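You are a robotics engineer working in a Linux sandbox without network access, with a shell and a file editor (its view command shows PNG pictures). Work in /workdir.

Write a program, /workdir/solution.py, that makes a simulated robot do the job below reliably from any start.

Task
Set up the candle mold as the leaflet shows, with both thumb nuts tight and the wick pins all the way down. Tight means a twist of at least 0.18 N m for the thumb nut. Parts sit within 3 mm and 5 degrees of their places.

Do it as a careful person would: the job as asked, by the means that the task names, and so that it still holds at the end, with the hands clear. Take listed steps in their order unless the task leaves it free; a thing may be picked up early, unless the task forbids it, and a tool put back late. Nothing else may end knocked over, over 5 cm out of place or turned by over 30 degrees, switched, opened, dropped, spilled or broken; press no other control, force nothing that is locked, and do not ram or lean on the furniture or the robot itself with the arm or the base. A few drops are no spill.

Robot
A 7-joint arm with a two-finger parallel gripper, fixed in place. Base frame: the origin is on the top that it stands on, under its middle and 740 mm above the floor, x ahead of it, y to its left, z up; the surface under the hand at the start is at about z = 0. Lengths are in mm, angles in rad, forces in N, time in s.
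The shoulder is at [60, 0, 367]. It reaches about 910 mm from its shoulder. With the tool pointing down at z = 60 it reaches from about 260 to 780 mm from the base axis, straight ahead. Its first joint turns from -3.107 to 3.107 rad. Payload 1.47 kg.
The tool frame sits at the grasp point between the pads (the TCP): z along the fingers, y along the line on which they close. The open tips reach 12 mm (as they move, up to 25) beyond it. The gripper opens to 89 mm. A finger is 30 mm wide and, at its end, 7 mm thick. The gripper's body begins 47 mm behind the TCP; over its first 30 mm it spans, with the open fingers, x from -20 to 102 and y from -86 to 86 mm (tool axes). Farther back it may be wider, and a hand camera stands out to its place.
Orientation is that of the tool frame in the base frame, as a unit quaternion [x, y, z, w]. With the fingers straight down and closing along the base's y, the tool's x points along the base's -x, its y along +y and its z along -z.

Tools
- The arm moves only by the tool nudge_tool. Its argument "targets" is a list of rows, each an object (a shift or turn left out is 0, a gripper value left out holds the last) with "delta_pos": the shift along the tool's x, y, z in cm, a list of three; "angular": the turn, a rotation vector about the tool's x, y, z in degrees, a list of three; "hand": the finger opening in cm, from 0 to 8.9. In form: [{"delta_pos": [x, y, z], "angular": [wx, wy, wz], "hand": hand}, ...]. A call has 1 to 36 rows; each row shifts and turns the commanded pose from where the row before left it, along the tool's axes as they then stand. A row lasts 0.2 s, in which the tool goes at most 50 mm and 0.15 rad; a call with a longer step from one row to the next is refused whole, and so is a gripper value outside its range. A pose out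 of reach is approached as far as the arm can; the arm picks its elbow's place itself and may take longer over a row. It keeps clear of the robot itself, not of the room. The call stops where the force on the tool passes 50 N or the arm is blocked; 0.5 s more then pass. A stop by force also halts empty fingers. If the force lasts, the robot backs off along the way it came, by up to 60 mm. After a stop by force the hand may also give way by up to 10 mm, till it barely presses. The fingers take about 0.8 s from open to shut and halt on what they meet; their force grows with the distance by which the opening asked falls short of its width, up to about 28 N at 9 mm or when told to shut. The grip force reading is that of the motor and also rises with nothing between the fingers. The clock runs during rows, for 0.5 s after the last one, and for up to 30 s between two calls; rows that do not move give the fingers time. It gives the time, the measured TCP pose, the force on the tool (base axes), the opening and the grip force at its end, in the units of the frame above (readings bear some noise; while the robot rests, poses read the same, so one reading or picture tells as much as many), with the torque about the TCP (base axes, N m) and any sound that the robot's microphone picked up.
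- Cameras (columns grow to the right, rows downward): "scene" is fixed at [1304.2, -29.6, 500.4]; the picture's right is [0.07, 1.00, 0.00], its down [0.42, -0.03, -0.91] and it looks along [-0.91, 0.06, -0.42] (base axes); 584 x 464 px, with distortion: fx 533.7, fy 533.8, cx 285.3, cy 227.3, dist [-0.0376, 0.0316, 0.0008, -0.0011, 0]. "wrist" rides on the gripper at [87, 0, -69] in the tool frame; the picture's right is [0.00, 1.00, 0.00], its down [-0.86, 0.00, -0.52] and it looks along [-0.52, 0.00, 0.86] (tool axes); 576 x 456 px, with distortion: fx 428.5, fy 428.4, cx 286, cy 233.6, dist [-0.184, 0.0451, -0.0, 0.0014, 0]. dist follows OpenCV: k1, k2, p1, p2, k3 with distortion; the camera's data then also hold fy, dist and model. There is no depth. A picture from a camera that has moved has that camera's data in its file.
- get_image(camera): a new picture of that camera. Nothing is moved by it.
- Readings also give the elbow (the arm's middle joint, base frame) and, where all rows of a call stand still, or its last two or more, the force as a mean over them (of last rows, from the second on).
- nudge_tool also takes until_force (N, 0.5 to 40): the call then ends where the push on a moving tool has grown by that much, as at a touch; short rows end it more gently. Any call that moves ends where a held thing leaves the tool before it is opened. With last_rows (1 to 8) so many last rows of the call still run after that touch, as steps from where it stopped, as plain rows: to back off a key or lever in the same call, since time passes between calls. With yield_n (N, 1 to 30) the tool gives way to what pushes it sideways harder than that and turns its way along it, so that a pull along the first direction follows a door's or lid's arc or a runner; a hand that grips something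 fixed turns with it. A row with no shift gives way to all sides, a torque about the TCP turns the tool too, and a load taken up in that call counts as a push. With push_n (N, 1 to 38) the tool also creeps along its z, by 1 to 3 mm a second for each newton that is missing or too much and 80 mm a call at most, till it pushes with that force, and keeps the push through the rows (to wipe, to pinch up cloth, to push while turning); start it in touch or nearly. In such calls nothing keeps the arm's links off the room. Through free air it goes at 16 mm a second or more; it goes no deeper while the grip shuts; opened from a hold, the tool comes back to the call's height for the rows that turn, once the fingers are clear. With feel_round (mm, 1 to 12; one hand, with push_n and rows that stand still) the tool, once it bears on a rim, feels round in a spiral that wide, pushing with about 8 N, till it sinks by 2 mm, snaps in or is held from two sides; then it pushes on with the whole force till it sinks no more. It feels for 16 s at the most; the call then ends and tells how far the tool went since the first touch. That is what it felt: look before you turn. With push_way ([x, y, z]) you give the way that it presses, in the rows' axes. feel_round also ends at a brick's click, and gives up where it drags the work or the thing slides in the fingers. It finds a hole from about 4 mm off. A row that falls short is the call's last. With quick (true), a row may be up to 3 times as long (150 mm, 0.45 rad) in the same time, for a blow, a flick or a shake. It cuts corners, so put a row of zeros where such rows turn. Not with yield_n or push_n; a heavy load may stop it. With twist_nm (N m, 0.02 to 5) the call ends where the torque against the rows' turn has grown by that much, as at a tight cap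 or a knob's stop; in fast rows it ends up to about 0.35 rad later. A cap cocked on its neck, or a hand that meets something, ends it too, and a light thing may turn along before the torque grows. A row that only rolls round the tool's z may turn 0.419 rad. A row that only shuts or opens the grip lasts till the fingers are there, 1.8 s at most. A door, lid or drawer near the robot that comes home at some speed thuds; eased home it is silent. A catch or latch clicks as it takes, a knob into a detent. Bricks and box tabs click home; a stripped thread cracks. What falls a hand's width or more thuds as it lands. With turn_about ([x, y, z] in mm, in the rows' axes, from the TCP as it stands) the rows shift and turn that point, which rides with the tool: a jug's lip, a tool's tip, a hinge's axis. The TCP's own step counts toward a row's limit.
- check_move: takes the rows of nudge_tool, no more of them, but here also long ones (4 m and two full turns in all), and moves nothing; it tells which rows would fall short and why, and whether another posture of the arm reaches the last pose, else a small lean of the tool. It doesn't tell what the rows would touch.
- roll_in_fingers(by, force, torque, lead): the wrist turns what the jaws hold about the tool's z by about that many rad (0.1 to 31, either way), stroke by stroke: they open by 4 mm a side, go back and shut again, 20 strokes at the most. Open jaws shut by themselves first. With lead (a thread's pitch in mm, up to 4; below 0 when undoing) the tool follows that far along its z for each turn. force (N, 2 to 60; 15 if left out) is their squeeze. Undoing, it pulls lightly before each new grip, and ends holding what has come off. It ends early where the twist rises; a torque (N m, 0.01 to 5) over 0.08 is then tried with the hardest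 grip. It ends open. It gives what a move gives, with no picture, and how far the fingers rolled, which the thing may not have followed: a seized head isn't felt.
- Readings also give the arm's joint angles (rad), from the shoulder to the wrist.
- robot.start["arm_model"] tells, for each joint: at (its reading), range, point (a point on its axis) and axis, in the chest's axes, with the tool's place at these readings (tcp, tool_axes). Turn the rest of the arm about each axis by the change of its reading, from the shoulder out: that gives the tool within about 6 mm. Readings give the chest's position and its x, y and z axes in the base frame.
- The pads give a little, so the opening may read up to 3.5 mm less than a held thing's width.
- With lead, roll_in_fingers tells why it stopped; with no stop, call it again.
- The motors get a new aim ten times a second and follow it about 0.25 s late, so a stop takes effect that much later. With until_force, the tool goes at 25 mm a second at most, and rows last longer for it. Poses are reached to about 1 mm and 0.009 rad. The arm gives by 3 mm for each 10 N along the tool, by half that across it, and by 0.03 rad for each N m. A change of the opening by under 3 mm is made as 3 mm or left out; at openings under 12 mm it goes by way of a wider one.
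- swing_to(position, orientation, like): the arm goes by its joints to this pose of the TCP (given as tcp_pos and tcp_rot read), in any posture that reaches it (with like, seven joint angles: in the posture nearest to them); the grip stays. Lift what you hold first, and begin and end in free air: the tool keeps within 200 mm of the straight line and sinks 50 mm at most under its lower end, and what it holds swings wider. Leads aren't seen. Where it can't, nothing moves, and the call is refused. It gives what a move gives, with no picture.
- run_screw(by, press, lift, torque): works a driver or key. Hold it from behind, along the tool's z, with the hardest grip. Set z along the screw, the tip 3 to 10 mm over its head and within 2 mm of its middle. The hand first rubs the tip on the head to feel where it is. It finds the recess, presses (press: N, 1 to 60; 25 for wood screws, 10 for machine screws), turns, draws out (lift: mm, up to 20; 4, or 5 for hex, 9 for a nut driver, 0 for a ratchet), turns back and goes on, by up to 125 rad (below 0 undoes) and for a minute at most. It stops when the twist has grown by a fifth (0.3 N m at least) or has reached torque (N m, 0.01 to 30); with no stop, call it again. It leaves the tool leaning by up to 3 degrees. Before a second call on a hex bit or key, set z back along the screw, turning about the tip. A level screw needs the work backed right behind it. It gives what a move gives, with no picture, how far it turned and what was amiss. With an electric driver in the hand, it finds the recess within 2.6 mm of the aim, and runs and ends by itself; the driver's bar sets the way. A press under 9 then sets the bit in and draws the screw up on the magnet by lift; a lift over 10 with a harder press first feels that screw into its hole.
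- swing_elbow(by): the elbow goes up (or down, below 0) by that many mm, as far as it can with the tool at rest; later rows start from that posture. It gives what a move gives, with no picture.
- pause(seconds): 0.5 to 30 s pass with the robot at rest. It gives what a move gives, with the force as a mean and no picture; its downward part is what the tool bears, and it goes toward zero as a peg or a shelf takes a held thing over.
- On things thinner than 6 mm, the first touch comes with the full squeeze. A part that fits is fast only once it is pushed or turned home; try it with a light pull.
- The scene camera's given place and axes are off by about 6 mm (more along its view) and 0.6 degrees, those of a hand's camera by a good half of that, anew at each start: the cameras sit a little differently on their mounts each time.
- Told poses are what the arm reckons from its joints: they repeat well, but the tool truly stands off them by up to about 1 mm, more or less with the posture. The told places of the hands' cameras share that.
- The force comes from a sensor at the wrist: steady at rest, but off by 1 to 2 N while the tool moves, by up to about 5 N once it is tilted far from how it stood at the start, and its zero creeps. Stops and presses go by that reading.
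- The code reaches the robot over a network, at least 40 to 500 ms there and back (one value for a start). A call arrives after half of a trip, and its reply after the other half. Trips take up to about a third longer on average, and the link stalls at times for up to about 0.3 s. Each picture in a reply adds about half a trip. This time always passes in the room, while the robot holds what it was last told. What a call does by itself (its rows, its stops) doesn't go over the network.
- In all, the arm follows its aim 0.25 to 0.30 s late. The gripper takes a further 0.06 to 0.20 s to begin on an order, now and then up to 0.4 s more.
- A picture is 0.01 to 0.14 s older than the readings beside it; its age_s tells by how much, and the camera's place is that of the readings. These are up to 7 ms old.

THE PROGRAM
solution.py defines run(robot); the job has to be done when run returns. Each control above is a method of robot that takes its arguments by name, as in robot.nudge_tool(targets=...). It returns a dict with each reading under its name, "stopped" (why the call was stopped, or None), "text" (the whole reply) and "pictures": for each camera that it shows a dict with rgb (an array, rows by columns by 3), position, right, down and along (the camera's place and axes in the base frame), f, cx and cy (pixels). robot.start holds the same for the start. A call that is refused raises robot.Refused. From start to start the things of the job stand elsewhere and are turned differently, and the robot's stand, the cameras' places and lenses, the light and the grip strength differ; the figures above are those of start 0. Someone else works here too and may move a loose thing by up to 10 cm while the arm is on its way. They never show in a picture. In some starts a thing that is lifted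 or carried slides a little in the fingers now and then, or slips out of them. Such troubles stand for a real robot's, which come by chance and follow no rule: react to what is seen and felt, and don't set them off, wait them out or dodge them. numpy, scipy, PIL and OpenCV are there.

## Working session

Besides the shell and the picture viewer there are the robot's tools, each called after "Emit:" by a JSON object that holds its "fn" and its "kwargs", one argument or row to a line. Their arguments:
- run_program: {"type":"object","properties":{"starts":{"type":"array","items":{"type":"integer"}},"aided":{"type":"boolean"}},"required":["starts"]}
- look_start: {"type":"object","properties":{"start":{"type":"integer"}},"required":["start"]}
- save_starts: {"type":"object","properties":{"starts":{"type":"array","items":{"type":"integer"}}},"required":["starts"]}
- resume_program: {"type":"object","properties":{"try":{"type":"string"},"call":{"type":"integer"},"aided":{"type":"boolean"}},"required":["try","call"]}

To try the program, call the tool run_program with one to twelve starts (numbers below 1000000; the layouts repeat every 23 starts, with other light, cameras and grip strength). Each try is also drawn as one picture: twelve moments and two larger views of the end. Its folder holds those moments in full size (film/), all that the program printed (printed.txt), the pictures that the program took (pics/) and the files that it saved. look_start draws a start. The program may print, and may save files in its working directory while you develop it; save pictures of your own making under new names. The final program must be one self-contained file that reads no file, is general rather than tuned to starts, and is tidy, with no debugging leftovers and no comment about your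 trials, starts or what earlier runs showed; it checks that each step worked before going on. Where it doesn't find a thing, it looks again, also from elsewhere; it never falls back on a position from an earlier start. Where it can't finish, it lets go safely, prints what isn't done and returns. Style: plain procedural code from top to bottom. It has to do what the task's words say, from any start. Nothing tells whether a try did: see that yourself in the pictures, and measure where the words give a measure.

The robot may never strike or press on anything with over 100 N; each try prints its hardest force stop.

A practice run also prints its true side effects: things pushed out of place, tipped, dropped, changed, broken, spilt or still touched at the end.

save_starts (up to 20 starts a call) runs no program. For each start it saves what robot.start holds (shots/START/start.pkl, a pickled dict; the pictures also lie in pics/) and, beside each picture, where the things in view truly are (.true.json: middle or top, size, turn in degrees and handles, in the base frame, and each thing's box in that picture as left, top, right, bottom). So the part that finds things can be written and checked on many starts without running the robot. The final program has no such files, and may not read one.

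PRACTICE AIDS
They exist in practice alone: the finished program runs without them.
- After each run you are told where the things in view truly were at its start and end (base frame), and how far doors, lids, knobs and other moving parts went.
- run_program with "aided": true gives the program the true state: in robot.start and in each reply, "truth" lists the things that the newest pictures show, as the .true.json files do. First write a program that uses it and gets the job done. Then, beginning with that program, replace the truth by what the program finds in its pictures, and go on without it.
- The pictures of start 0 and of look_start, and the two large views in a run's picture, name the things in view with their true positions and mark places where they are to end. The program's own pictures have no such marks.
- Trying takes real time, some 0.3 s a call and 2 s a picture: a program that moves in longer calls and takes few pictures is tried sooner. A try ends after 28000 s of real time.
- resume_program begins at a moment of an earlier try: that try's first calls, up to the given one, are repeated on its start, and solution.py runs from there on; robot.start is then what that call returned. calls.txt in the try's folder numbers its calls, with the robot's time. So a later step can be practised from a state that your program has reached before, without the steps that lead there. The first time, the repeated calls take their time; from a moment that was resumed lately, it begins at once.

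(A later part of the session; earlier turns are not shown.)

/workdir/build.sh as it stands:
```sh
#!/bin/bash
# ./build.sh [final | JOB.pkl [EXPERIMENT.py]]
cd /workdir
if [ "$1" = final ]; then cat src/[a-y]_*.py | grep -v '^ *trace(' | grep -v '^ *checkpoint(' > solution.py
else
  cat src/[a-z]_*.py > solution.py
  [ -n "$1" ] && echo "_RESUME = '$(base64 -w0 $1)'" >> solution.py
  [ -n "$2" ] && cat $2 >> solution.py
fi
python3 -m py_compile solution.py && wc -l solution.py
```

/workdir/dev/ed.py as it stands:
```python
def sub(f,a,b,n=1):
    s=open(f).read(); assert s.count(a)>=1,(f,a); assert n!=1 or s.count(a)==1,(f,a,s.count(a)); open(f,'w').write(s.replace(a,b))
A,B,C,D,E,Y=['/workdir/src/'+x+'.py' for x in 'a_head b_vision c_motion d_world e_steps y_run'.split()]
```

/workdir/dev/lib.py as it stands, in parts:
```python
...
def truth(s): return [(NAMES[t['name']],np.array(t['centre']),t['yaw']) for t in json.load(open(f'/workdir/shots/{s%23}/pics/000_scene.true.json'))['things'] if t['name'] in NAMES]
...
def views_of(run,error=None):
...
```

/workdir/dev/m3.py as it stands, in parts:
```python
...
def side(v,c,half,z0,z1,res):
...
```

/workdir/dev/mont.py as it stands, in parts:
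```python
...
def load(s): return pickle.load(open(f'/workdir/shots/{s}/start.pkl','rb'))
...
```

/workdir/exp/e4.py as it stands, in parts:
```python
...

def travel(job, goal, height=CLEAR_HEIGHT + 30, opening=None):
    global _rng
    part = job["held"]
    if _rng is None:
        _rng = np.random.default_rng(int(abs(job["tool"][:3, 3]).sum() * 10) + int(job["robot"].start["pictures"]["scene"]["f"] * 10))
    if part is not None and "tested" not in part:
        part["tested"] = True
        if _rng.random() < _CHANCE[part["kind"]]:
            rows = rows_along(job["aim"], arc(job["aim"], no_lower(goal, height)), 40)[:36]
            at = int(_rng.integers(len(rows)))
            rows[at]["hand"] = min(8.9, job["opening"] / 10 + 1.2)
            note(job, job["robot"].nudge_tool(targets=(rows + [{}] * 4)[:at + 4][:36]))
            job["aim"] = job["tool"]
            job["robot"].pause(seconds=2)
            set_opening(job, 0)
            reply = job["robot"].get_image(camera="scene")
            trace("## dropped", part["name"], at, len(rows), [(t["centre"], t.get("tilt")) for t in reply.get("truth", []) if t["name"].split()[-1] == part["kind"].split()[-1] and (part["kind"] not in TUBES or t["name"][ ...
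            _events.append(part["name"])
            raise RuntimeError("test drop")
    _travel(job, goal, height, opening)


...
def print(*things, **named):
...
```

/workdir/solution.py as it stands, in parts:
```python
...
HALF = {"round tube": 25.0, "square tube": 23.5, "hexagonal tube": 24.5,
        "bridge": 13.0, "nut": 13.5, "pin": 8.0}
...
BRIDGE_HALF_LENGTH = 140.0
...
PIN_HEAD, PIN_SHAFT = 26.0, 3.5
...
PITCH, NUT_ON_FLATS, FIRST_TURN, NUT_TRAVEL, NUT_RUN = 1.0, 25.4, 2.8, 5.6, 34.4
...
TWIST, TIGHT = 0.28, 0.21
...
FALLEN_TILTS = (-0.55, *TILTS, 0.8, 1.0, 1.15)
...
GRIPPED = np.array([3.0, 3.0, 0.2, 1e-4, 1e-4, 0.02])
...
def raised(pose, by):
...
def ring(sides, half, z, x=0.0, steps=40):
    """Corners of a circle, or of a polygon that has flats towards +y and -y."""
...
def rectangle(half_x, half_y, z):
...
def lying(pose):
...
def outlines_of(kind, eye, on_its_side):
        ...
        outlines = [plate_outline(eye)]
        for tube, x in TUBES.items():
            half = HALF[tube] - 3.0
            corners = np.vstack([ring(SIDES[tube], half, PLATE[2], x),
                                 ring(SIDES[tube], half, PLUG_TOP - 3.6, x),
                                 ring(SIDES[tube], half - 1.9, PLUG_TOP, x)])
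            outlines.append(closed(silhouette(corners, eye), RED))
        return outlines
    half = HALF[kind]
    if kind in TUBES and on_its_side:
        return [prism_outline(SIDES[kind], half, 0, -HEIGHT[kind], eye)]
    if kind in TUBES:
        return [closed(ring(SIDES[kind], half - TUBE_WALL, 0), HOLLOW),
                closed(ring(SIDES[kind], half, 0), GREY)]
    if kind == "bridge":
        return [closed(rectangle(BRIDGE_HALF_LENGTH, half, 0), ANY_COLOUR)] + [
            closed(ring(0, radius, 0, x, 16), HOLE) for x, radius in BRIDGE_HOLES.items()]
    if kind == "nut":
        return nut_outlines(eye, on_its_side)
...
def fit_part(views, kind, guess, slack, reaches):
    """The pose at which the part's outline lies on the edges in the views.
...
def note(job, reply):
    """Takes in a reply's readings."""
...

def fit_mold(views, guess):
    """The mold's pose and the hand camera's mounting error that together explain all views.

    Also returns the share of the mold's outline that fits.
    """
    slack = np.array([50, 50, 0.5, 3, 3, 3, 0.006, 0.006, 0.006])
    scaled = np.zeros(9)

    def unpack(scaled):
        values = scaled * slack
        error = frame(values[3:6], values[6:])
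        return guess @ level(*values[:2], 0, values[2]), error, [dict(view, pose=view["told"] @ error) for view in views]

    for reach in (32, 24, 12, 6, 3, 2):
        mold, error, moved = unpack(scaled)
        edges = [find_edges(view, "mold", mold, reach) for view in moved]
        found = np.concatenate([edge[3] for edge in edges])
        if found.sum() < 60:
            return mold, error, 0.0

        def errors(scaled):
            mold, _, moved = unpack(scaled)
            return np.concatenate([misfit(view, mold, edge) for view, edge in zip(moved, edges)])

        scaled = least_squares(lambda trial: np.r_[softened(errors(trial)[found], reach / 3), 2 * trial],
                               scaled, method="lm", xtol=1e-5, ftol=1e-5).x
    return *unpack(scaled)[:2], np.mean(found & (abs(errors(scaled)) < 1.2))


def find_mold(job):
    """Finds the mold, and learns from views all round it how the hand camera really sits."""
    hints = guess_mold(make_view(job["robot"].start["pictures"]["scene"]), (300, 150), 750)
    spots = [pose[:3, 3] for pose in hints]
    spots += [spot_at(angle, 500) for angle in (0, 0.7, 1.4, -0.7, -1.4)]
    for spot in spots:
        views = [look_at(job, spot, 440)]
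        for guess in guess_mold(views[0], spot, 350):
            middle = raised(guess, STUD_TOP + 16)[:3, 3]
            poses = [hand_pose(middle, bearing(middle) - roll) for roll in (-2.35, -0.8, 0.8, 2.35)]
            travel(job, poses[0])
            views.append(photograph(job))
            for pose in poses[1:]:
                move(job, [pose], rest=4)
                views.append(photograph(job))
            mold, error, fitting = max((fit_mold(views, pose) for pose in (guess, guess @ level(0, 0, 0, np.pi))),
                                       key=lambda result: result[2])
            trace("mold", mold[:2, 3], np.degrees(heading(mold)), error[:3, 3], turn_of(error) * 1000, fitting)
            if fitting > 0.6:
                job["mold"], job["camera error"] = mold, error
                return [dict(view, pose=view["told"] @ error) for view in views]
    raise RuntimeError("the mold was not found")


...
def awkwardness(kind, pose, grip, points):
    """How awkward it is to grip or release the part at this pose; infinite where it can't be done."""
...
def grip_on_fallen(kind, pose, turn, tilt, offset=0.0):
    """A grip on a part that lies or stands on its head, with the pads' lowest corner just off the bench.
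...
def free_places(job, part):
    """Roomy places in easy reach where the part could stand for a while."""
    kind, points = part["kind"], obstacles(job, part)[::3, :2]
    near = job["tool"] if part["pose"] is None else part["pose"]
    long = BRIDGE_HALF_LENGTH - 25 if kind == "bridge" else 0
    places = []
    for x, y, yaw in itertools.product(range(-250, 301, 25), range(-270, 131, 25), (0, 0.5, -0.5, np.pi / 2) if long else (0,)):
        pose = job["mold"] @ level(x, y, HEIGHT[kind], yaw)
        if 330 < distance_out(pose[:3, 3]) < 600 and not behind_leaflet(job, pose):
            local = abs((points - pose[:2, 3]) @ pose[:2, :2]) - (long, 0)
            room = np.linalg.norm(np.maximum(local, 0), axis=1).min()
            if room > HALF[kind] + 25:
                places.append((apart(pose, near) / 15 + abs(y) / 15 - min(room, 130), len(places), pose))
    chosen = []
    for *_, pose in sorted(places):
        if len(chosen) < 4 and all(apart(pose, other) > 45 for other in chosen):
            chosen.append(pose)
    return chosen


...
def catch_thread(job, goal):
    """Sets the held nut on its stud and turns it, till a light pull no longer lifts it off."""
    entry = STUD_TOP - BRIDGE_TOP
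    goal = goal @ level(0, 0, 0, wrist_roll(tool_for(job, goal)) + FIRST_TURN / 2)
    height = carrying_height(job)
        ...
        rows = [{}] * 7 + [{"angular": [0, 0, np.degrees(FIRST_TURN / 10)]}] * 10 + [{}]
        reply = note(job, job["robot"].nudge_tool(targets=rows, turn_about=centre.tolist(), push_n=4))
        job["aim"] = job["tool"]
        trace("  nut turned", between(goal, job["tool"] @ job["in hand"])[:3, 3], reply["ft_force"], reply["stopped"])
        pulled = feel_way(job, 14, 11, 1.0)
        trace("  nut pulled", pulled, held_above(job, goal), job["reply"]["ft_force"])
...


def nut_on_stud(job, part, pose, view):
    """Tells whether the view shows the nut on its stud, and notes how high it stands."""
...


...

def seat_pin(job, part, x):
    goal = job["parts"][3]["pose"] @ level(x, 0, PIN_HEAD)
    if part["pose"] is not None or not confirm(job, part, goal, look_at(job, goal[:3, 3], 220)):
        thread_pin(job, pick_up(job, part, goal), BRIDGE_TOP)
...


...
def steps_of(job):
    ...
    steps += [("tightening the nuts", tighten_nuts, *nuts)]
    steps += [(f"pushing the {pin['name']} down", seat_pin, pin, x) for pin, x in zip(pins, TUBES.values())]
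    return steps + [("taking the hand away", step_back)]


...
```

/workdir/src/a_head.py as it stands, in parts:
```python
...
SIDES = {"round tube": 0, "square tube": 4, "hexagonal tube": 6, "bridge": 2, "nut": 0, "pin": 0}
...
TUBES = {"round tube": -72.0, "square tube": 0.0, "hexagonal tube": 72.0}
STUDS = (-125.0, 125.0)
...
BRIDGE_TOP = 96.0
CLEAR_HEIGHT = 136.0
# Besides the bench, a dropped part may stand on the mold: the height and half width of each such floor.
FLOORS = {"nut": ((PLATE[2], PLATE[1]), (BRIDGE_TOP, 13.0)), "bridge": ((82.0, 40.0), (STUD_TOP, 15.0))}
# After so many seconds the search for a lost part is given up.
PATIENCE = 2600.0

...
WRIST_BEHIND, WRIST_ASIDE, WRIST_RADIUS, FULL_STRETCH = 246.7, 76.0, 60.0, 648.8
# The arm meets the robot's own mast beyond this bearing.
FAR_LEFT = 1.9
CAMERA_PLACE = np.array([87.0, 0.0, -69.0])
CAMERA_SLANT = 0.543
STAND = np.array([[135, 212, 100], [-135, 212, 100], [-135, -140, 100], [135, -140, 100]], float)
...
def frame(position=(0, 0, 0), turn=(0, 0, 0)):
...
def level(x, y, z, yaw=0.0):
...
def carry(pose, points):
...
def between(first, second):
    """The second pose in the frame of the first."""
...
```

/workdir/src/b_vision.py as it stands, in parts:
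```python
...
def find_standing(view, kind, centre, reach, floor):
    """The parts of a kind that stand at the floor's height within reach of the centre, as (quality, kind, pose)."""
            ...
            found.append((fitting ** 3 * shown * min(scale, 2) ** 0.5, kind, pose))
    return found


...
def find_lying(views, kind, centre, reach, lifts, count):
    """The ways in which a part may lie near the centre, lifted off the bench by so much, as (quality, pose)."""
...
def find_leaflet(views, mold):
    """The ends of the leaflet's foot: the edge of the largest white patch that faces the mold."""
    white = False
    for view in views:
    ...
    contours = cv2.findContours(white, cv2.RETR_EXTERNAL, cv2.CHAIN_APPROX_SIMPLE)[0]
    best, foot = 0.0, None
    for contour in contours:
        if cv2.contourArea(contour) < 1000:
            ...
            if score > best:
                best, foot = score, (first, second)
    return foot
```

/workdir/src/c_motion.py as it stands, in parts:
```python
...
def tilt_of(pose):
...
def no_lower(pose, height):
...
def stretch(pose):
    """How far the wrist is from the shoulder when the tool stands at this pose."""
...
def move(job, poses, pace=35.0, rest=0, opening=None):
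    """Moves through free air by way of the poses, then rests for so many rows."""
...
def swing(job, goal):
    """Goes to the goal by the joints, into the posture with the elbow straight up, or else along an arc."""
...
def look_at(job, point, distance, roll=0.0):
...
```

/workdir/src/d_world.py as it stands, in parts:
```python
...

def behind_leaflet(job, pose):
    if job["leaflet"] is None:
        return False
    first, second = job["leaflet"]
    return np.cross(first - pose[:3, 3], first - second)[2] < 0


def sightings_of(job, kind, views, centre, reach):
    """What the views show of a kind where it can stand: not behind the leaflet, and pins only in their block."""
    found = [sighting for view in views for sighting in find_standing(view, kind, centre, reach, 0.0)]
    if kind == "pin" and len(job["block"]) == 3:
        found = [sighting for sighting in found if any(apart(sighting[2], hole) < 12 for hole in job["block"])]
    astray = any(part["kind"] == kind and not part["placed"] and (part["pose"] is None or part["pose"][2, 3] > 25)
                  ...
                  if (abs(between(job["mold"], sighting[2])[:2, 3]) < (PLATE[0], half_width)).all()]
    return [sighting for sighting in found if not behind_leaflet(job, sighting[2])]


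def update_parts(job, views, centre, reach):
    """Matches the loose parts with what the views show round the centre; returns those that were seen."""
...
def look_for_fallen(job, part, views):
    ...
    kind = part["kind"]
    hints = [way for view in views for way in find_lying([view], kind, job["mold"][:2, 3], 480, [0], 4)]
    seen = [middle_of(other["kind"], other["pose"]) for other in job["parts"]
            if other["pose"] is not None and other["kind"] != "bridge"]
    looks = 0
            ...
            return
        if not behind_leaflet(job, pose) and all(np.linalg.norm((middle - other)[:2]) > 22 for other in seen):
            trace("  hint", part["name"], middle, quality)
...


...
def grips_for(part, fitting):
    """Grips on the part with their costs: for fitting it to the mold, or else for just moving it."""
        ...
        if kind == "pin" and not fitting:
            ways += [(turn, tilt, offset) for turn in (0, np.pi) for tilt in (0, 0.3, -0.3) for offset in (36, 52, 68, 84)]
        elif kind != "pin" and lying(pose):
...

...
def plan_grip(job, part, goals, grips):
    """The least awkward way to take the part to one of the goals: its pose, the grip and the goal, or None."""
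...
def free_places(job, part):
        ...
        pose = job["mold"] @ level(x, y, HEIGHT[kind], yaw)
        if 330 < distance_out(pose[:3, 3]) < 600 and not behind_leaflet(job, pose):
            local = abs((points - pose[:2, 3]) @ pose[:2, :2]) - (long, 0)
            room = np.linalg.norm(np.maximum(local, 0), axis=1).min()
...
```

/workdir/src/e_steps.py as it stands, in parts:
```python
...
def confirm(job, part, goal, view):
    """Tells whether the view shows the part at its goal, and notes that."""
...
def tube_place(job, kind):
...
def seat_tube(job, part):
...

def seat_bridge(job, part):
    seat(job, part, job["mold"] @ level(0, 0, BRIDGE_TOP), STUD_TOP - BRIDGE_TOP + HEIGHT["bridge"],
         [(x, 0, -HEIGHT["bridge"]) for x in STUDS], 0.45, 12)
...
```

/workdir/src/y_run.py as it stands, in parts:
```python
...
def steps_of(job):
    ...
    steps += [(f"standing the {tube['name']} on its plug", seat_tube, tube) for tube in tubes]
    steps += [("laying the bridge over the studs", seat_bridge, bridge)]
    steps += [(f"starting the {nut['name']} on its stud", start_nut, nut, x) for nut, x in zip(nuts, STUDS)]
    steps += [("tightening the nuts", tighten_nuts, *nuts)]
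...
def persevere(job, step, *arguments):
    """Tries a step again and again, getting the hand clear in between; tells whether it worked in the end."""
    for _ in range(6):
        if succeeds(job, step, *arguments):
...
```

```bash
cd /workdir; cp -r src /tmp/src_before_026; python3 - <<'EOF'
exec(open('dev/ed.py').read())
# 1. sagging swings
sub(C,'''def travel(job, goal, height=CLEAR_HEIGHT + 30, opening=None):
    """Goes up to the height, over to the goal and down to it, and comes to rest there."""
    if job["aim"][2, 3] < height - 1:
        move(job, [no_lower(job["aim"], height)])
    swing(job, no_lower(goal, height))
    move(job, [goal], rest=3, opening=opening)
''','''def well_above(pose, height, spare):
    """The pose no lower than the height, with as much of the spare height on top as the arm reaches."""
    poses = [no_lower(pose, height + extra) for extra in np.linspace(spare, 0, 6)]
    return next((pose for pose in poses if stretch(pose) < FULL_STRETCH - 4), poses[-1])


def travel(job, goal, height=CLEAR_HEIGHT + 30, opening=None):
    """Goes up to the height, over to the goal and down to it, and comes to rest there.

    A swing that changes the arm's posture much sags on its way, so it is made higher up.
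    """
    sags = abs(job["reply"]["joint angles"][2]) > 0.45 or abs(tilt_of(goal) - tilt_of(job["aim"])) > 0.6
    start, end = (well_above(pose, height, SWING_SAG * sags) for pose in (job["aim"], goal))
    if start[2, 3] > job["aim"][2, 3] + 1:
        move(job, [start])
    swing(job, end)
    move(job, [goal], rest=3, opening=opening)
''')
sub(A,'''FAR_LEFT = 1.9
''','''FAR_LEFT = 1.9
SWING_SAG = 50.0
''')
# 3. leaflet
sub(A,'''CLEAR_HEIGHT = 136.0
''','''CLEAR_HEIGHT = 136.0
LEAFLET_WIDTH, LEAFLET_HEIGHT, LEAFLET_LEAN = 420.0, 300.0, 0.4
''')
sub(B,'''    """The ends of the leaflet's foot: the edge of the largest white patch that faces the mold."""
''','''    """The leaflet's pose, with x along its foot and z out of its face, and how far it may reach to either side.

    The foot is the edge of the largest white patch that faces the mold.
    """
''')
sub(B,'''    best, foot = 0.0, None
''','''    best, leaflet = 0.0, None
''')
sub(B,'''                best, foot = score, (first, second)
    return foot''','''                way, length = second - first, np.linalg.norm(second - first)
                pose = level(*(first + second) / 2, np.arctan2(way[1], way[0]))
                reach = length / 2 + max(0, LEAFLET_WIDTH - length) + 10
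                best, leaflet = score, (pose @ frame(turn=(np.pi / 2 - LEAFLET_LEAN, 0, 0)), reach)
    return leaflet''')
sub(D,'''def behind_leaflet(job, pose):
    if job["leaflet"] is None:
        return False
    first, second = job["leaflet"]
    return np.cross(first - pose[:3, 3], first - second)[2] < 0
''','''def behind_leaflet(job, eye, pose):
    """Whether the pose lies behind the leaflet's foot, on a line of sight from the eye that meets the leaflet."""
    if job["leaflet"] is None:
        return False
    board, reach = job["leaflet"]
    start, end, foot = carry(np.linalg.inv(board), [eye[:3, 3], pose[:3, 3], pose[:3, 3] * (1, 1, 0)])
    return foot[2] < 0 and abs(start[0] + (end[0] - start[0]) * start[2] / (start[2] - end[2])) < reach + 10
''')
sub(D,'''    found = [sighting for view in views for sighting in find_standing(view, kind, centre, reach, 0.0)]
''','''    found = [sighting for view in views for sighting in find_standing(view, kind, centre, reach, 0.0)
             if not behind_leaflet(job, view["pose"], sighting[2])]
''')
sub(D,'''    return [sighting for sighting in found if not behind_leaflet(job, sighting[2])]
''','''    return found
''')
sub(D,'''    hints = [way for view in views for way in find_lying([view], kind, job["mold"][:2, 3], 480, [0], 4)]
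''','''    hints = [way for view in views for way in find_lying([view], kind, job["mold"][:2, 3], 480, [0], 4)
             if not behind_leaflet(job, view["pose"], way[1])]
''')
sub(D,'''        if not behind_leaflet(job, pose) and all(np''','''        if all(np''')
sub(D,'''        first, second = job["leaflet"]
        along = (second - first) / np.linalg.norm(second - first)
        back = np.cross((0, 0, 1), along)
        foot = np.linspace(first - 30 * along, second + 30 * along, 50) - 5 * back
        points += [foot + z * (0.42 * back + (0, 0, 1)) for z in range(0, 280, 10)]
''','''        board, reach = job["leaflet"]
        points += [carry(board, np.linspace((-reach, up, 5), (reach, up, 5), 50))
                   for up in np.arange(0, LEAFLET_HEIGHT, 10)]
''')
sub(D,'''not behind_leaflet(job, pose):
            local''','''not behind_leaflet(job, job["mold"], pose):
            local''')
# 4.
sub(D,'(36, 52, 68, 84)','(36, 52, 68)')
sub(A,'PATIENCE = 2600.0','PATIENCE = 3600.0')
sub(Y,'for _ in range(6):','for _ in range(8):')
# 2. tubes
sub(E,'''def seat_bridge(job, part):
''','''def check_tubes(job, tubes):
    """Looks at all tubes together, and stands one on its plug again if it is no longer there."""
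    view = look_at(job, tube_place(job, "square tube")[:3, 3], 300)
    for tube in tubes:
        if not confirm(job, tube, tube_place(job, tube["kind"]), view):
            tube["pose"] = None
    for tube in tubes:
        if not tube["placed"]:
            seat_tube(job, tube)


def seat_bridge(job, part):
''')
sub(Y,'''    steps += [("laying the bridge over the studs", seat_bridge, bridge)]
''','''    steps += [("checking the tubes", check_tubes, tubes), ("laying the bridge over the studs", seat_bridge, bridge)]
''')
EOF
tail -n 2 runs/022*/calls.txt; cat > dev/t33.py <<'EOF'
from lib import *
import lib
lib.trace=lambda *a:None
for r in sys.argv[1:]:
    V=views_of(r); mold,err=pickle.load(open(r+'/cal.pkl','rb'))
    names = [*TUBES, "bridge", "first nut", "second nut", "first pin", "second pin", "third pin"]
    parts = [{"name": name, "kind": name if name in SIDES else name.split()[1], "pose": None, "placed": False} for name in names]
    job={"camera error": err, "parts": parts, "held": None, "leaflet": None,"block": [], "barred": [],"mold":mold}
    V=V[:9]
    job['leaflet']=find_leaflet(V,mold)
    b=between(mold,job['leaflet'][0])
    update_parts(job,V,mold[:2,3],480)
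    T=truth(int(r.split('start')[1]))
    errs=[round(min(np.linalg.norm(c[:2]-p['pose'][:2,3]) for k,c,y in T if k==p['kind']),1) if p['pose'] is not None else None for p in parts]
    job['block']=[p['pose'] for p in parts[6:] if p['pose'] is not None]
    out=[]
    for p,x in zip(parts[4:6],STUDS):
        if p['pose'] is not None:
            pl=plan_grip(job,p,[mold@level(x,0,116.6)],grips_for(p,True)); out.append(bool(pl))
    print(r[5:],b[:3,3].round(),b[:3,2].round(2),round(job['leaflet'][1]),errs,out)
EOF
ls -d runs/018* runs/019* runs/020* runs/021* runs/022* | xargs -P 8 -n 3 python3 dev/t33.py | sort -t t -k3 -n; nproc
```

```text
==> runs/022_start100/calls.txt <==
323 861.8 s nudge_tool
324 862.8 s nudge_tool

==> runs/022_start101/calls.txt <==
433 1080.7 s nudge_tool
434 1081.7 s nudge_tool

==> runs/022_start102/calls.txt <==
378 980.1 s nudge_tool
379 981.3 s nudge_tool

==> runs/022_start103/calls.txt <==
421 1249.3 s nudge_tool
422 1250.5 s nudge_tool
018_start0 [-30. 212.   0.] [ 0.1  -0.92  0.39] 221 [np.float64(0.8), np.float64(1.5), np.float64(2.1), np.float64(0.5), np.float64(1.6), np.float64(0.5), np.float64(0.9), np.float64(0.8), np.float64(0.9)] [True, True]
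019_start0 [-30. 212.   0.] [ 0.1  -0.92  0.39] 221 [np.float64(0.7), np.float64(1.3), np.float64(2.0), np.float64(0.5), np.float64(1.5), np.float64(0.3), np.float64(0.7), np.float64(0.6), np.float64(0.6)] [True, True]
018_start1 [ -3. 204.   0.] [-0.07 -0.92  0.39] 237 [np.float64(2.8), np.float64(2.6), np.float64(2.8), np.float64(2.4), np.float64(2.5), np.float64(3.0), np.float64(1.6), np.float64(2.7), np.float64(2.0)] [True, False]
019_start1 [ -2. 204.   0.] [-0.07 -0.92  0.39] 237 [np.float64(2.8), np.float64(3.0), np.float64(2.8), np.float64(2.8), np.float64(2.3), np.float64(2.7), np.float64(1.1), np.float64(2.6), np.float64(1.8)] [True, False]
021_start1 [-10. 205.   0.] [-0.07 -0.92  0.39] 230 [np.float64(2.6), np.float64(2.7), np.float64(2.8), np.float64(2.4), np.float64(2.6), np.float64(3.3), np.float64(1.8), np.float64(3.0), np.float64(2.2)] [True, False]
019_start3 [-22. 218.   0.] [ 0.03 -0.92  0.39] 220 [np.float64(1.5), np.float64(1.5), np.float64(1.6), np.float64(1.0), np.float64(0.9), np.float64(0.8), np.float64(1.1), np.float64(1.1), np.float64(2.0)] [True, True]
021_start3 [-23. 218.   0.] [ 0.03 -0.92  0.39] 220 [np.float64(1.8), np.float64(1.8), np.float64(1.5), np.float64(1.0), np.float64(1.1), np.float64(0.8), np.float64(1.0), np.float64(0.2), np.float64(1.2)] [True, True]
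018_start4 [-98. 174.   0.] [ 0.06 -0.92  0.39] 220 [np.float64(1.8), np.float64(2.1), np.float64(0.9), np.float64(1.0), np.float64(1.7), np.float64(1.3), np.float64(1.1), np.float64(1.4), np.float64(0.1)] [True, True]
019_start5 [ 87. 188.   0.] [-0.11 -0.91  0.39] 221 [np.float64(0.5), np.float64(1.0), np.float64(0.6), np.float64(1.5), np.float64(1.9), np.float64(1.4), np.float64(1.7), np.float64(2.5), np.float64(2.7)] [True, True]
021_start5 [ 86. 188.   0.] [-0.11 -0.92  0.39] 221 [np.float64(0.4), np.float64(0.8), np.float64(0.1), np.float64(1.1), np.float64(1.4), np.float64(0.9), np.float64(1.5), np.float64(2.0), np.float64(2.3)] [True, True]
018_start6 [ 29. 224.   0.] [-0.04 -0.92  0.39] 222 [np.float64(1.0), np.float64(0.4), np.float64(2.1), np.float64(1.0), np.float64(0.5), np.float64(0.2), np.float64(1.0), np.float64(0.4), np.float64(1.2)] [True, True]
018_start7 [105. 228.   0.] [ 0.03 -0.92  0.39] 222 [np.float64(0.4), np.float64(0.1), np.float64(0.4), np.float64(0.6), np.float64(0.2), np.float64(0.2), np.float64(1.0), np.float64(2.2), np.float64(1.0)] [True, True]
019_start8 [-46. 236.   0.] [-0.   -0.92  0.39] 220 [np.float64(1.4), np.float64(1.6), np.float64(1.1), np.float64(1.1), np.float64(1.3), np.float64(1.0), np.float64(1.1), np.float64(1.3), np.float64(1.8)] [True, True]
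021_start8 [-42. 236.   0.] [-0.   -0.92  0.39] 224 [np.float64(1.1), np.float64(1.5), np.float64(0.5), np.float64(0.9), np.float64(1.3), np.float64(0.6), np.float64(1.4), np.float64(0.9), np.float64(1.9)] [True, True]
018_start9 [ 16. 226.   0.] [ 0.04 -0.92  0.39] 222 [np.float64(1.3), np.float64(1.1), np.float64(0.8), np.float64(0.9), np.float64(0.3), np.float64(1.3), np.float64(0.7), np.float64(0.4), np.float64(1.4)] [True, True]
018_start10 [ 87. 194.   0.] [ 0.07 -0.92  0.39] 221 [np.float64(1.1), np.float64(1.8), np.float64(1.2), np.float64(2.8), np.float64(1.8), np.float64(2.4), np.float64(2.2), np.float64(2.7), np.float64(4.2)] [True, True]
018_start11 [  2. 190.   0.] [ 0.03 -0.92  0.39] 220 [np.float64(1.6), np.float64(2.0), np.float64(0.9), np.float64(1.4), np.float64(1.2), np.float64(0.6), np.float64(0.8), np.float64(1.0), np.float64(0.7)] [True, False]
020_start11 [  2. 190.   0.] [ 0.03 -0.92  0.39] 220 [np.float64(1.5), np.float64(1.8), np.float64(1.0), np.float64(1.4), np.float64(1.2), np.float64(0.4), np.float64(0.9), np.float64(1.0), np.float64(0.6)] [True, False]
018_start12 [-19. 214.   0.] [-0.04 -0.92  0.39] 220 [np.float64(0.4), np.float64(0.3), np.float64(0.8), np.float64(0.8), np.float64(0.8), np.float64(1.1), np.float64(0.6), np.float64(0.7), np.float64(0.6)] [True, False]
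019_start13 [-54. 220.   0.] [-0.   -0.92  0.39] 220 [np.float64(1.1), np.float64(0.4), np.float64(0.8), np.float64(1.4), np.float64(1.1), np.float64(0.5), np.float64(0.8), np.float64(0.5), np.float64(1.5)] [True, False]
021_start13 [-54. 224.   0.] [ 0.02 -0.92  0.39] 220 [np.float64(0.8), np.float64(0.4), np.float64(1.0), np.float64(1.2), np.float64(0.9), np.float64(0.8), np.float64(0.2), np.float64(1.3), np.float64(0.6)] [False, True]
019_start14 [-69. 160.   0.] [-0.02 -0.92  0.39] 228 [np.float64(1.1), np.float64(2.1), np.float64(0.4), np.float64(1.0), np.float64(0.4), np.float64(0.6), np.float64(0.1), np.float64(0.6), np.float64(0.5)] [True, True]
021_start14 [-74. 158.   0.] [-0.03 -0.92  0.39] 232 [np.float64(0.9), np.float64(1.9), np.float64(0.6), np.float64(0.8), np.float64(0.8), np.float64(0.6), np.float64(0.2), np.float64(0.7), np.float64(0.7)] [True, True]
020_start15 [ 19. 196.   0.] [ 0.1  -0.92  0.39] 223 [np.float64(0.9), np.float64(0.6), np.float64(0.9), np.float64(0.9), np.float64(2.2), np.float64(0.5), np.float64(2.1), np.float64(0.8), np.float64(1.1)] [True, True]
019_start16 [ -2. 182.   0.] [ 0.2  -0.9   0.39] 221 [np.float64(0.5), np.float64(1.1), np.float64(0.6), np.float64(0.9), np.float64(1.8), np.float64(0.9), np.float64(2.4), np.float64(1.6), np.float64(1.2)] [True, True]
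021_start16 [ -4. 182.   0.] [ 0.2  -0.9   0.39] 223 [np.float64(0.2), np.float64(0.8), np.float64(0.5), np.float64(0.5), np.float64(1.2), np.float64(0.6), np.float64(2.0), np.float64(1.0), np.float64(0.5)] [True, True]
018_start17 [  7. 220.   0.] [ 0.07 -0.92  0.39] 221 [np.float64(1.0), np.float64(1.2), np.float64(1.5), np.float64(1.2), np.float64(1.7), np.float64(1.5), np.float64(1.3), np.float64(1.1), np.float64(1.6)] [True, False]
018_start18 [-78. 206.   0.] [ 0.13 -0.91  0.39] 222 [np.float64(1.2), np.float64(1.3), np.float64(1.2), np.float64(1.0), np.float64(1.4), np.float64(1.6), np.float64(1.1), np.float64(1.8), np.float64(1.0)] [True, True]
018_start19 [-93. 174.   0.] [ 0.03 -0.92  0.39] 226 [np.float64(1.2), np.float64(0.6), np.float64(0.2), np.float64(0.7), np.float64(0.4), np.float64(0.6), np.float64(0.6), np.float64(0.7), np.float64(1.0)] [True, True]
020_start21 [-94. 182.   0.] [-0.1  -0.92  0.39] 221 [np.float64(2.6), np.float64(3.2), np.float64(1.9), np.float64(2.5), np.float64(2.1), np.float64(2.5), np.float64(2.4), np.float64(2.6), np.float64(1.9)] [True, True]
020_start22 [-50. 212.   0.] [ 0.   -0.92  0.39] 224 [np.float64(0.6), np.float64(1.2), np.float64(0.4), np.float64(0.5), np.float64(0.1), np.float64(0.4), np.float64(0.5), np.float64(0.8), np.float64(1.6)] [True, True]
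020_start24 [-10. 205.   0.] [-0.07 -0.92  0.39] 230 [np.float64(1.2), np.float64(0.9), np.float64(2.2), np.float64(1.3), np.float64(1.5), np.float64(1.4), np.float64(1.2), np.float64(1.6), np.float64(1.5)] [True, False]
020_start27 [-98. 174.   0.] [ 0.06 -0.92  0.39] 220 [np.float64(1.4), np.float64(1.7), np.float64(0.9), np.float64(0.8), np.float64(1.6), np.float64(1.1), np.float64(0.8), np.float64(1.4), np.float64(0.2)] [True, True]
020_start29 [ 32. 222.   0.] [-0.01 -0.92  0.39] 222 [np.float64(0.6), np.float64(1.8), np.float64(1.6), np.float64(0.9), np.float64(2.1), np.float64(1.0), np.float64(1.8), np.float64(1.9), np.float64(2.2)] [True, True]
020_start30 [ 99. 226.   0.] [ 0.02 -0.92  0.39] 224 [np.float64(1.1), np.float64(1.1), np.float64(1.2), np.float64(1.0), np.float64(1.1), np.float64(1.0), np.float64(0.3), np.float64(1.1), np.float64(0.6)] [True, True]
020_start33 [ 88. 194.   0.] [ 0.08 -0.92  0.39] 221 [np.float64(1.6), np.float64(2.2), np.float64(2.1), np.float64(1.6), np.float64(0.7), np.float64(0.7), np.float64(0.5), np.float64(1.6), np.float64(0.7)] [True, True]
020_start36 [-54. 222.   0.] [ 0.01 -0.92  0.39] 220 [np.float64(1.1), np.float64(0.9), np.float64(1.2), np.float64(1.4), np.float64(1.2), np.float64(1.3), np.float64(0.8), np.float64(0.7), np.float64(0.9)] [True, False]
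2Traceback (most recent call last):
  File "/workdir/dev/t33.py", line 5, in <module>
    V=views_of(r); mold,err=pickle.load(open(r+'/cal.pkl','rb'))
  File "/workdir/dev/lib.py", line 18, in views_of
    L=pickle.load(open(run+'/log.pkl','rb')); fs=sorted(glob.glob(run+'/pics/*_wrist.png'))[1:]
                  ~~~~^^^^^^^^^^^^^^^^^^^^^
FileNotFoundError: [Errno 2] No such file or directory: 'runs/022_start102/log.pkl'
Traceback (most recent call last):
  File "/workdir/dev/t33.py", line 5, in <module>
    V=views_of(r); mold,err=pickle.load(open(r+'/cal.pkl','rb'))
  File "/workdir/dev/lib.py", line 18, in views_of
    L=pickle.load(open(run+'/log.pkl','rb')); fs=sorted(glob.glob(run+'/pics/*_wrist.png'))[1:]
                  ~~~~^^^^^^^^^^^^^^^^^^^^^
FileNotFoundError: [Errno 2] No such file or directory: 'runs/022_start100/log.pkl'
xargs: python3: terminated by signal 9
```

```bash
cd /workdir; ./build.sh final; awk 'length>120{print FILENAME": "FNR": "length": "$0}' solution.py; python3 -m pyflakes solution.py 2>&1 | head; python3 - <<'EOF'
import ast,re
src=open('/workdir/solution.py').read(); t=ast.parse(src)
names=[n.name for n in t.body if isinstance(n,ast.FunctionDef)]
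for n in t.body:
    if isinstance(n,ast.Assign):
        names+=[x.id for x in ast.walk(n.targets[0]) if isinstance(x,ast.Name)]
print([n for n in names if len(re.findall(r'\b'+n+r'\b',src))<2])
for f in t.body:
    if isinstance(f,ast.FunctionDef):
        st={x.id for x in ast.walk(f) if isinstance(x,ast.Name) and isinstance(x.ctx,ast.Store)}|{a.arg for a in f.args.args}
        ld={x.id for x in ast.walk(f) if isinstance(x,ast.Name) and isinstance(x.ctx,ast.Load)}
        if st-ld-{'_'}: print(f.name,st-ld-{'_'})
EOF
```

```text
1627 solution.py
solution.py: 177: 122:     top = rectangle(BRIDGE_HALF_LENGTH, HALF[kind], 0) if kind == "bridge" else ring(SIDES[kind], HALF[kind], 0, steps=16)
solution.py: 831: 121:         return guess @ level(*values[:2], 0, values[2]), error, [dict(view, pose=view["told"] @ error) for view in views]
solution.py: 1126: 128:     for x, y, yaw in itertools.product(range(-250, 301, 25), range(-270, 131, 25), (0, 0.5, -0.5, np.pi / 2) if long else (0,)):
solution.py: 1150: 123:     lain = [pose for pose in lain if awkwardness(kind, pose, grip_on_fallen(kind, pose, 0, FALLEN_TILTS[0]), points) < 1.2]
solution.py: 1218: 128:     pose, fitting, _ = max((fit_part([view], kind, guess, GRIPPED, (12, 6, 3, 2)) for guess in guesses), key=lambda fit: fit[1])
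solution.py: 1269: 121:         plan = goal is not None and plan_grip(job, part, [raised(goal, 30 * lying(part["pose"]))], grips_for(part, True))
solution.py: 1479: 122:         reply = note(job, job["robot"].roll_in_fingers(by=float(min(part["to go"] - left, 31)), torque=TWIST, lead=PITCH))
python3.13: No module named pyflakes
['run']
confirm {'job'}
catch_thread {'reply'}
nut_on_stud {'job'}
```

```bash
cd /workdir; python3 - <<'EOF'
exec(open('dev/ed.py').read())
import re
sub(A,'''    top = rectangle(BRIDGE_HALF_LENGTH, HALF[kind], 0) if kind == "bridge" else ring(SIDES[kind], HALF[kind], 0, steps=16)
''','''    half = HALF[kind]
    top = rectangle(BRIDGE_HALF_LENGTH, half, 0) if kind == "bridge" else ring(SIDES[kind], half, 0, steps=16)
''')
sub(D,'''        return guess @ level(*values[:2], 0, values[2]), error, [dict(view, pose=view["told"] @ error) for view in views]
''','''        return guess @ level(*values[:2], 0, values[2]), error, corrected(views, error)
''')
sub(D,'''                return [dict(view, pose=view["told"] @ error) for view in views]
''','''                return corrected(views, error)
''')
sub(D,'''def fit_mold(views, guess):
''','''def corrected(views, error):
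    return [dict(view, pose=view["told"] @ error) for view in views]


def fit_mold(views, guess):
''')
sub(D,'''    long = BRIDGE_HALF_LENGTH - 25 if kind == "bridge" else 0
    places = []
    for x, y, yaw in itertools.product(range(-250, 301, 25), range(-270, 131, 25), (0, 0.5, -0.5, np.pi / 2) if long else (0,)):
''','''    long, yaws = (BRIDGE_HALF_LENGTH - 25, (0, 0.5, -0.5, np.pi / 2)) if kind == "bridge" else (0, (0,))
    places = []
    for x, y, yaw in itertools.product(range(-250, 301, 25), range(-270, 131, 25), yaws):
''')
sub(D,'''    lain = [pose for pose in lain if awkwardness(kind, pose, grip_on_fallen(kind, pose, 0, FALLEN_TILTS[0]), points) < 1.2]
''','''    lain = [pose for pose in lain
            if awkwardness(kind, pose, grip_on_fallen(kind, pose, 0, FALLEN_TILTS[0]), points) < 1.2]
''')
sub(E,'''    pose, fitting, _ = max((fit_part([view], kind, guess, GRIPPED, (12, 6, 3, 2)) for guess in guesses), key=lambda fit: fit[1])
''','''    pose, fitting, _ = max((fit_part([view], kind, guess, GRIPPED, (12, 6, 3, 2)) for guess in guesses),
                           key=lambda fit: fit[1])
''')
sub(E,'''        plan = goal is not None and plan_grip(job, part, [raised(goal, 30 * lying(part["pose"]))], grips_for(part, True))
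''','''        goals = [] if goal is None else [raised(goal, 30 * lying(part["pose"]))]
        plan = goals and plan_grip(job, part, goals, grips_for(part, True))
''')
sub(E,'''        reply = note(job, job["robot"].roll_in_fingers(by=float(min(part["to go"] - left, 31)), torque=TWIST, lead=PITCH))
''','''        angle = float(min(part["to go"] - left, 31))
        reply = note(job, job["robot"].roll_in_fingers(by=angle, torque=TWIST, lead=PITCH))
''')
sub(E,'''        reply = note(job, job["robot"].nudge_tool(targets=rows, turn_about=centre.tolist(), push_n=4))
''','''        note(job, job["robot"].nudge_tool(targets=rows, turn_about=centre.tolist(), push_n=4))
''')
sub(E,'''reply["ft_force"], reply["stopped"])
        pulled''','''job["reply"]["ft_force"], job["reply"]["stopped"])
        pulled''')
s=open(E).read()
s=s.replace('confirm(job, ','confirm(').replace('nut_on_stud(job, ','nut_on_stud(')
open(E,'w').write(s)
sub(E,'''def seat_pin(job, part, x):
    goal = job["parts"][3]["pose"] @ level(x, 0, PIN_HEAD)
''','''def seat_pin(job, part, bridge, x):
    goal = bridge["pose"] @ level(x, 0, PIN_HEAD)
''')
sub(Y,'seat_pin, pin, x)','seat_pin, pin, bridge, x)')
EOF
./build.sh final; awk 'length>120{print FILENAME": "FNR": "length": "$0}' solution.py; grep -n "confirm(\|nut_on_stud(" solution.py; ./build.sh
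```

```text
1636 solution.py
1370:def confirm(part, goal, view):
1409:    if part["pose"] is None and confirm(part, goal, look_at(job, goal[:3, 3], 260)):
1414:    if not confirm(part, goal, photograph(job)):
1428:        if not confirm(tube, tube_place(job, tube["kind"]), view):
1463:def nut_on_stud(part, pose, view):
1474:    if part["pose"] is None and nut_on_stud(part, started, look_at(job, goal[:3, 3], 220)):
1479:    if not nut_on_stud(part, started, photograph(job)):
1512:    if not nut_on_stud(part, expected, photograph(job)):
1571:    if part["pose"] is not None or not confirm(part, goal, look_at(job, goal[:3, 3], 220)):
1574:        confirm(part, goal, photograph(job))
1739 solution.py
```

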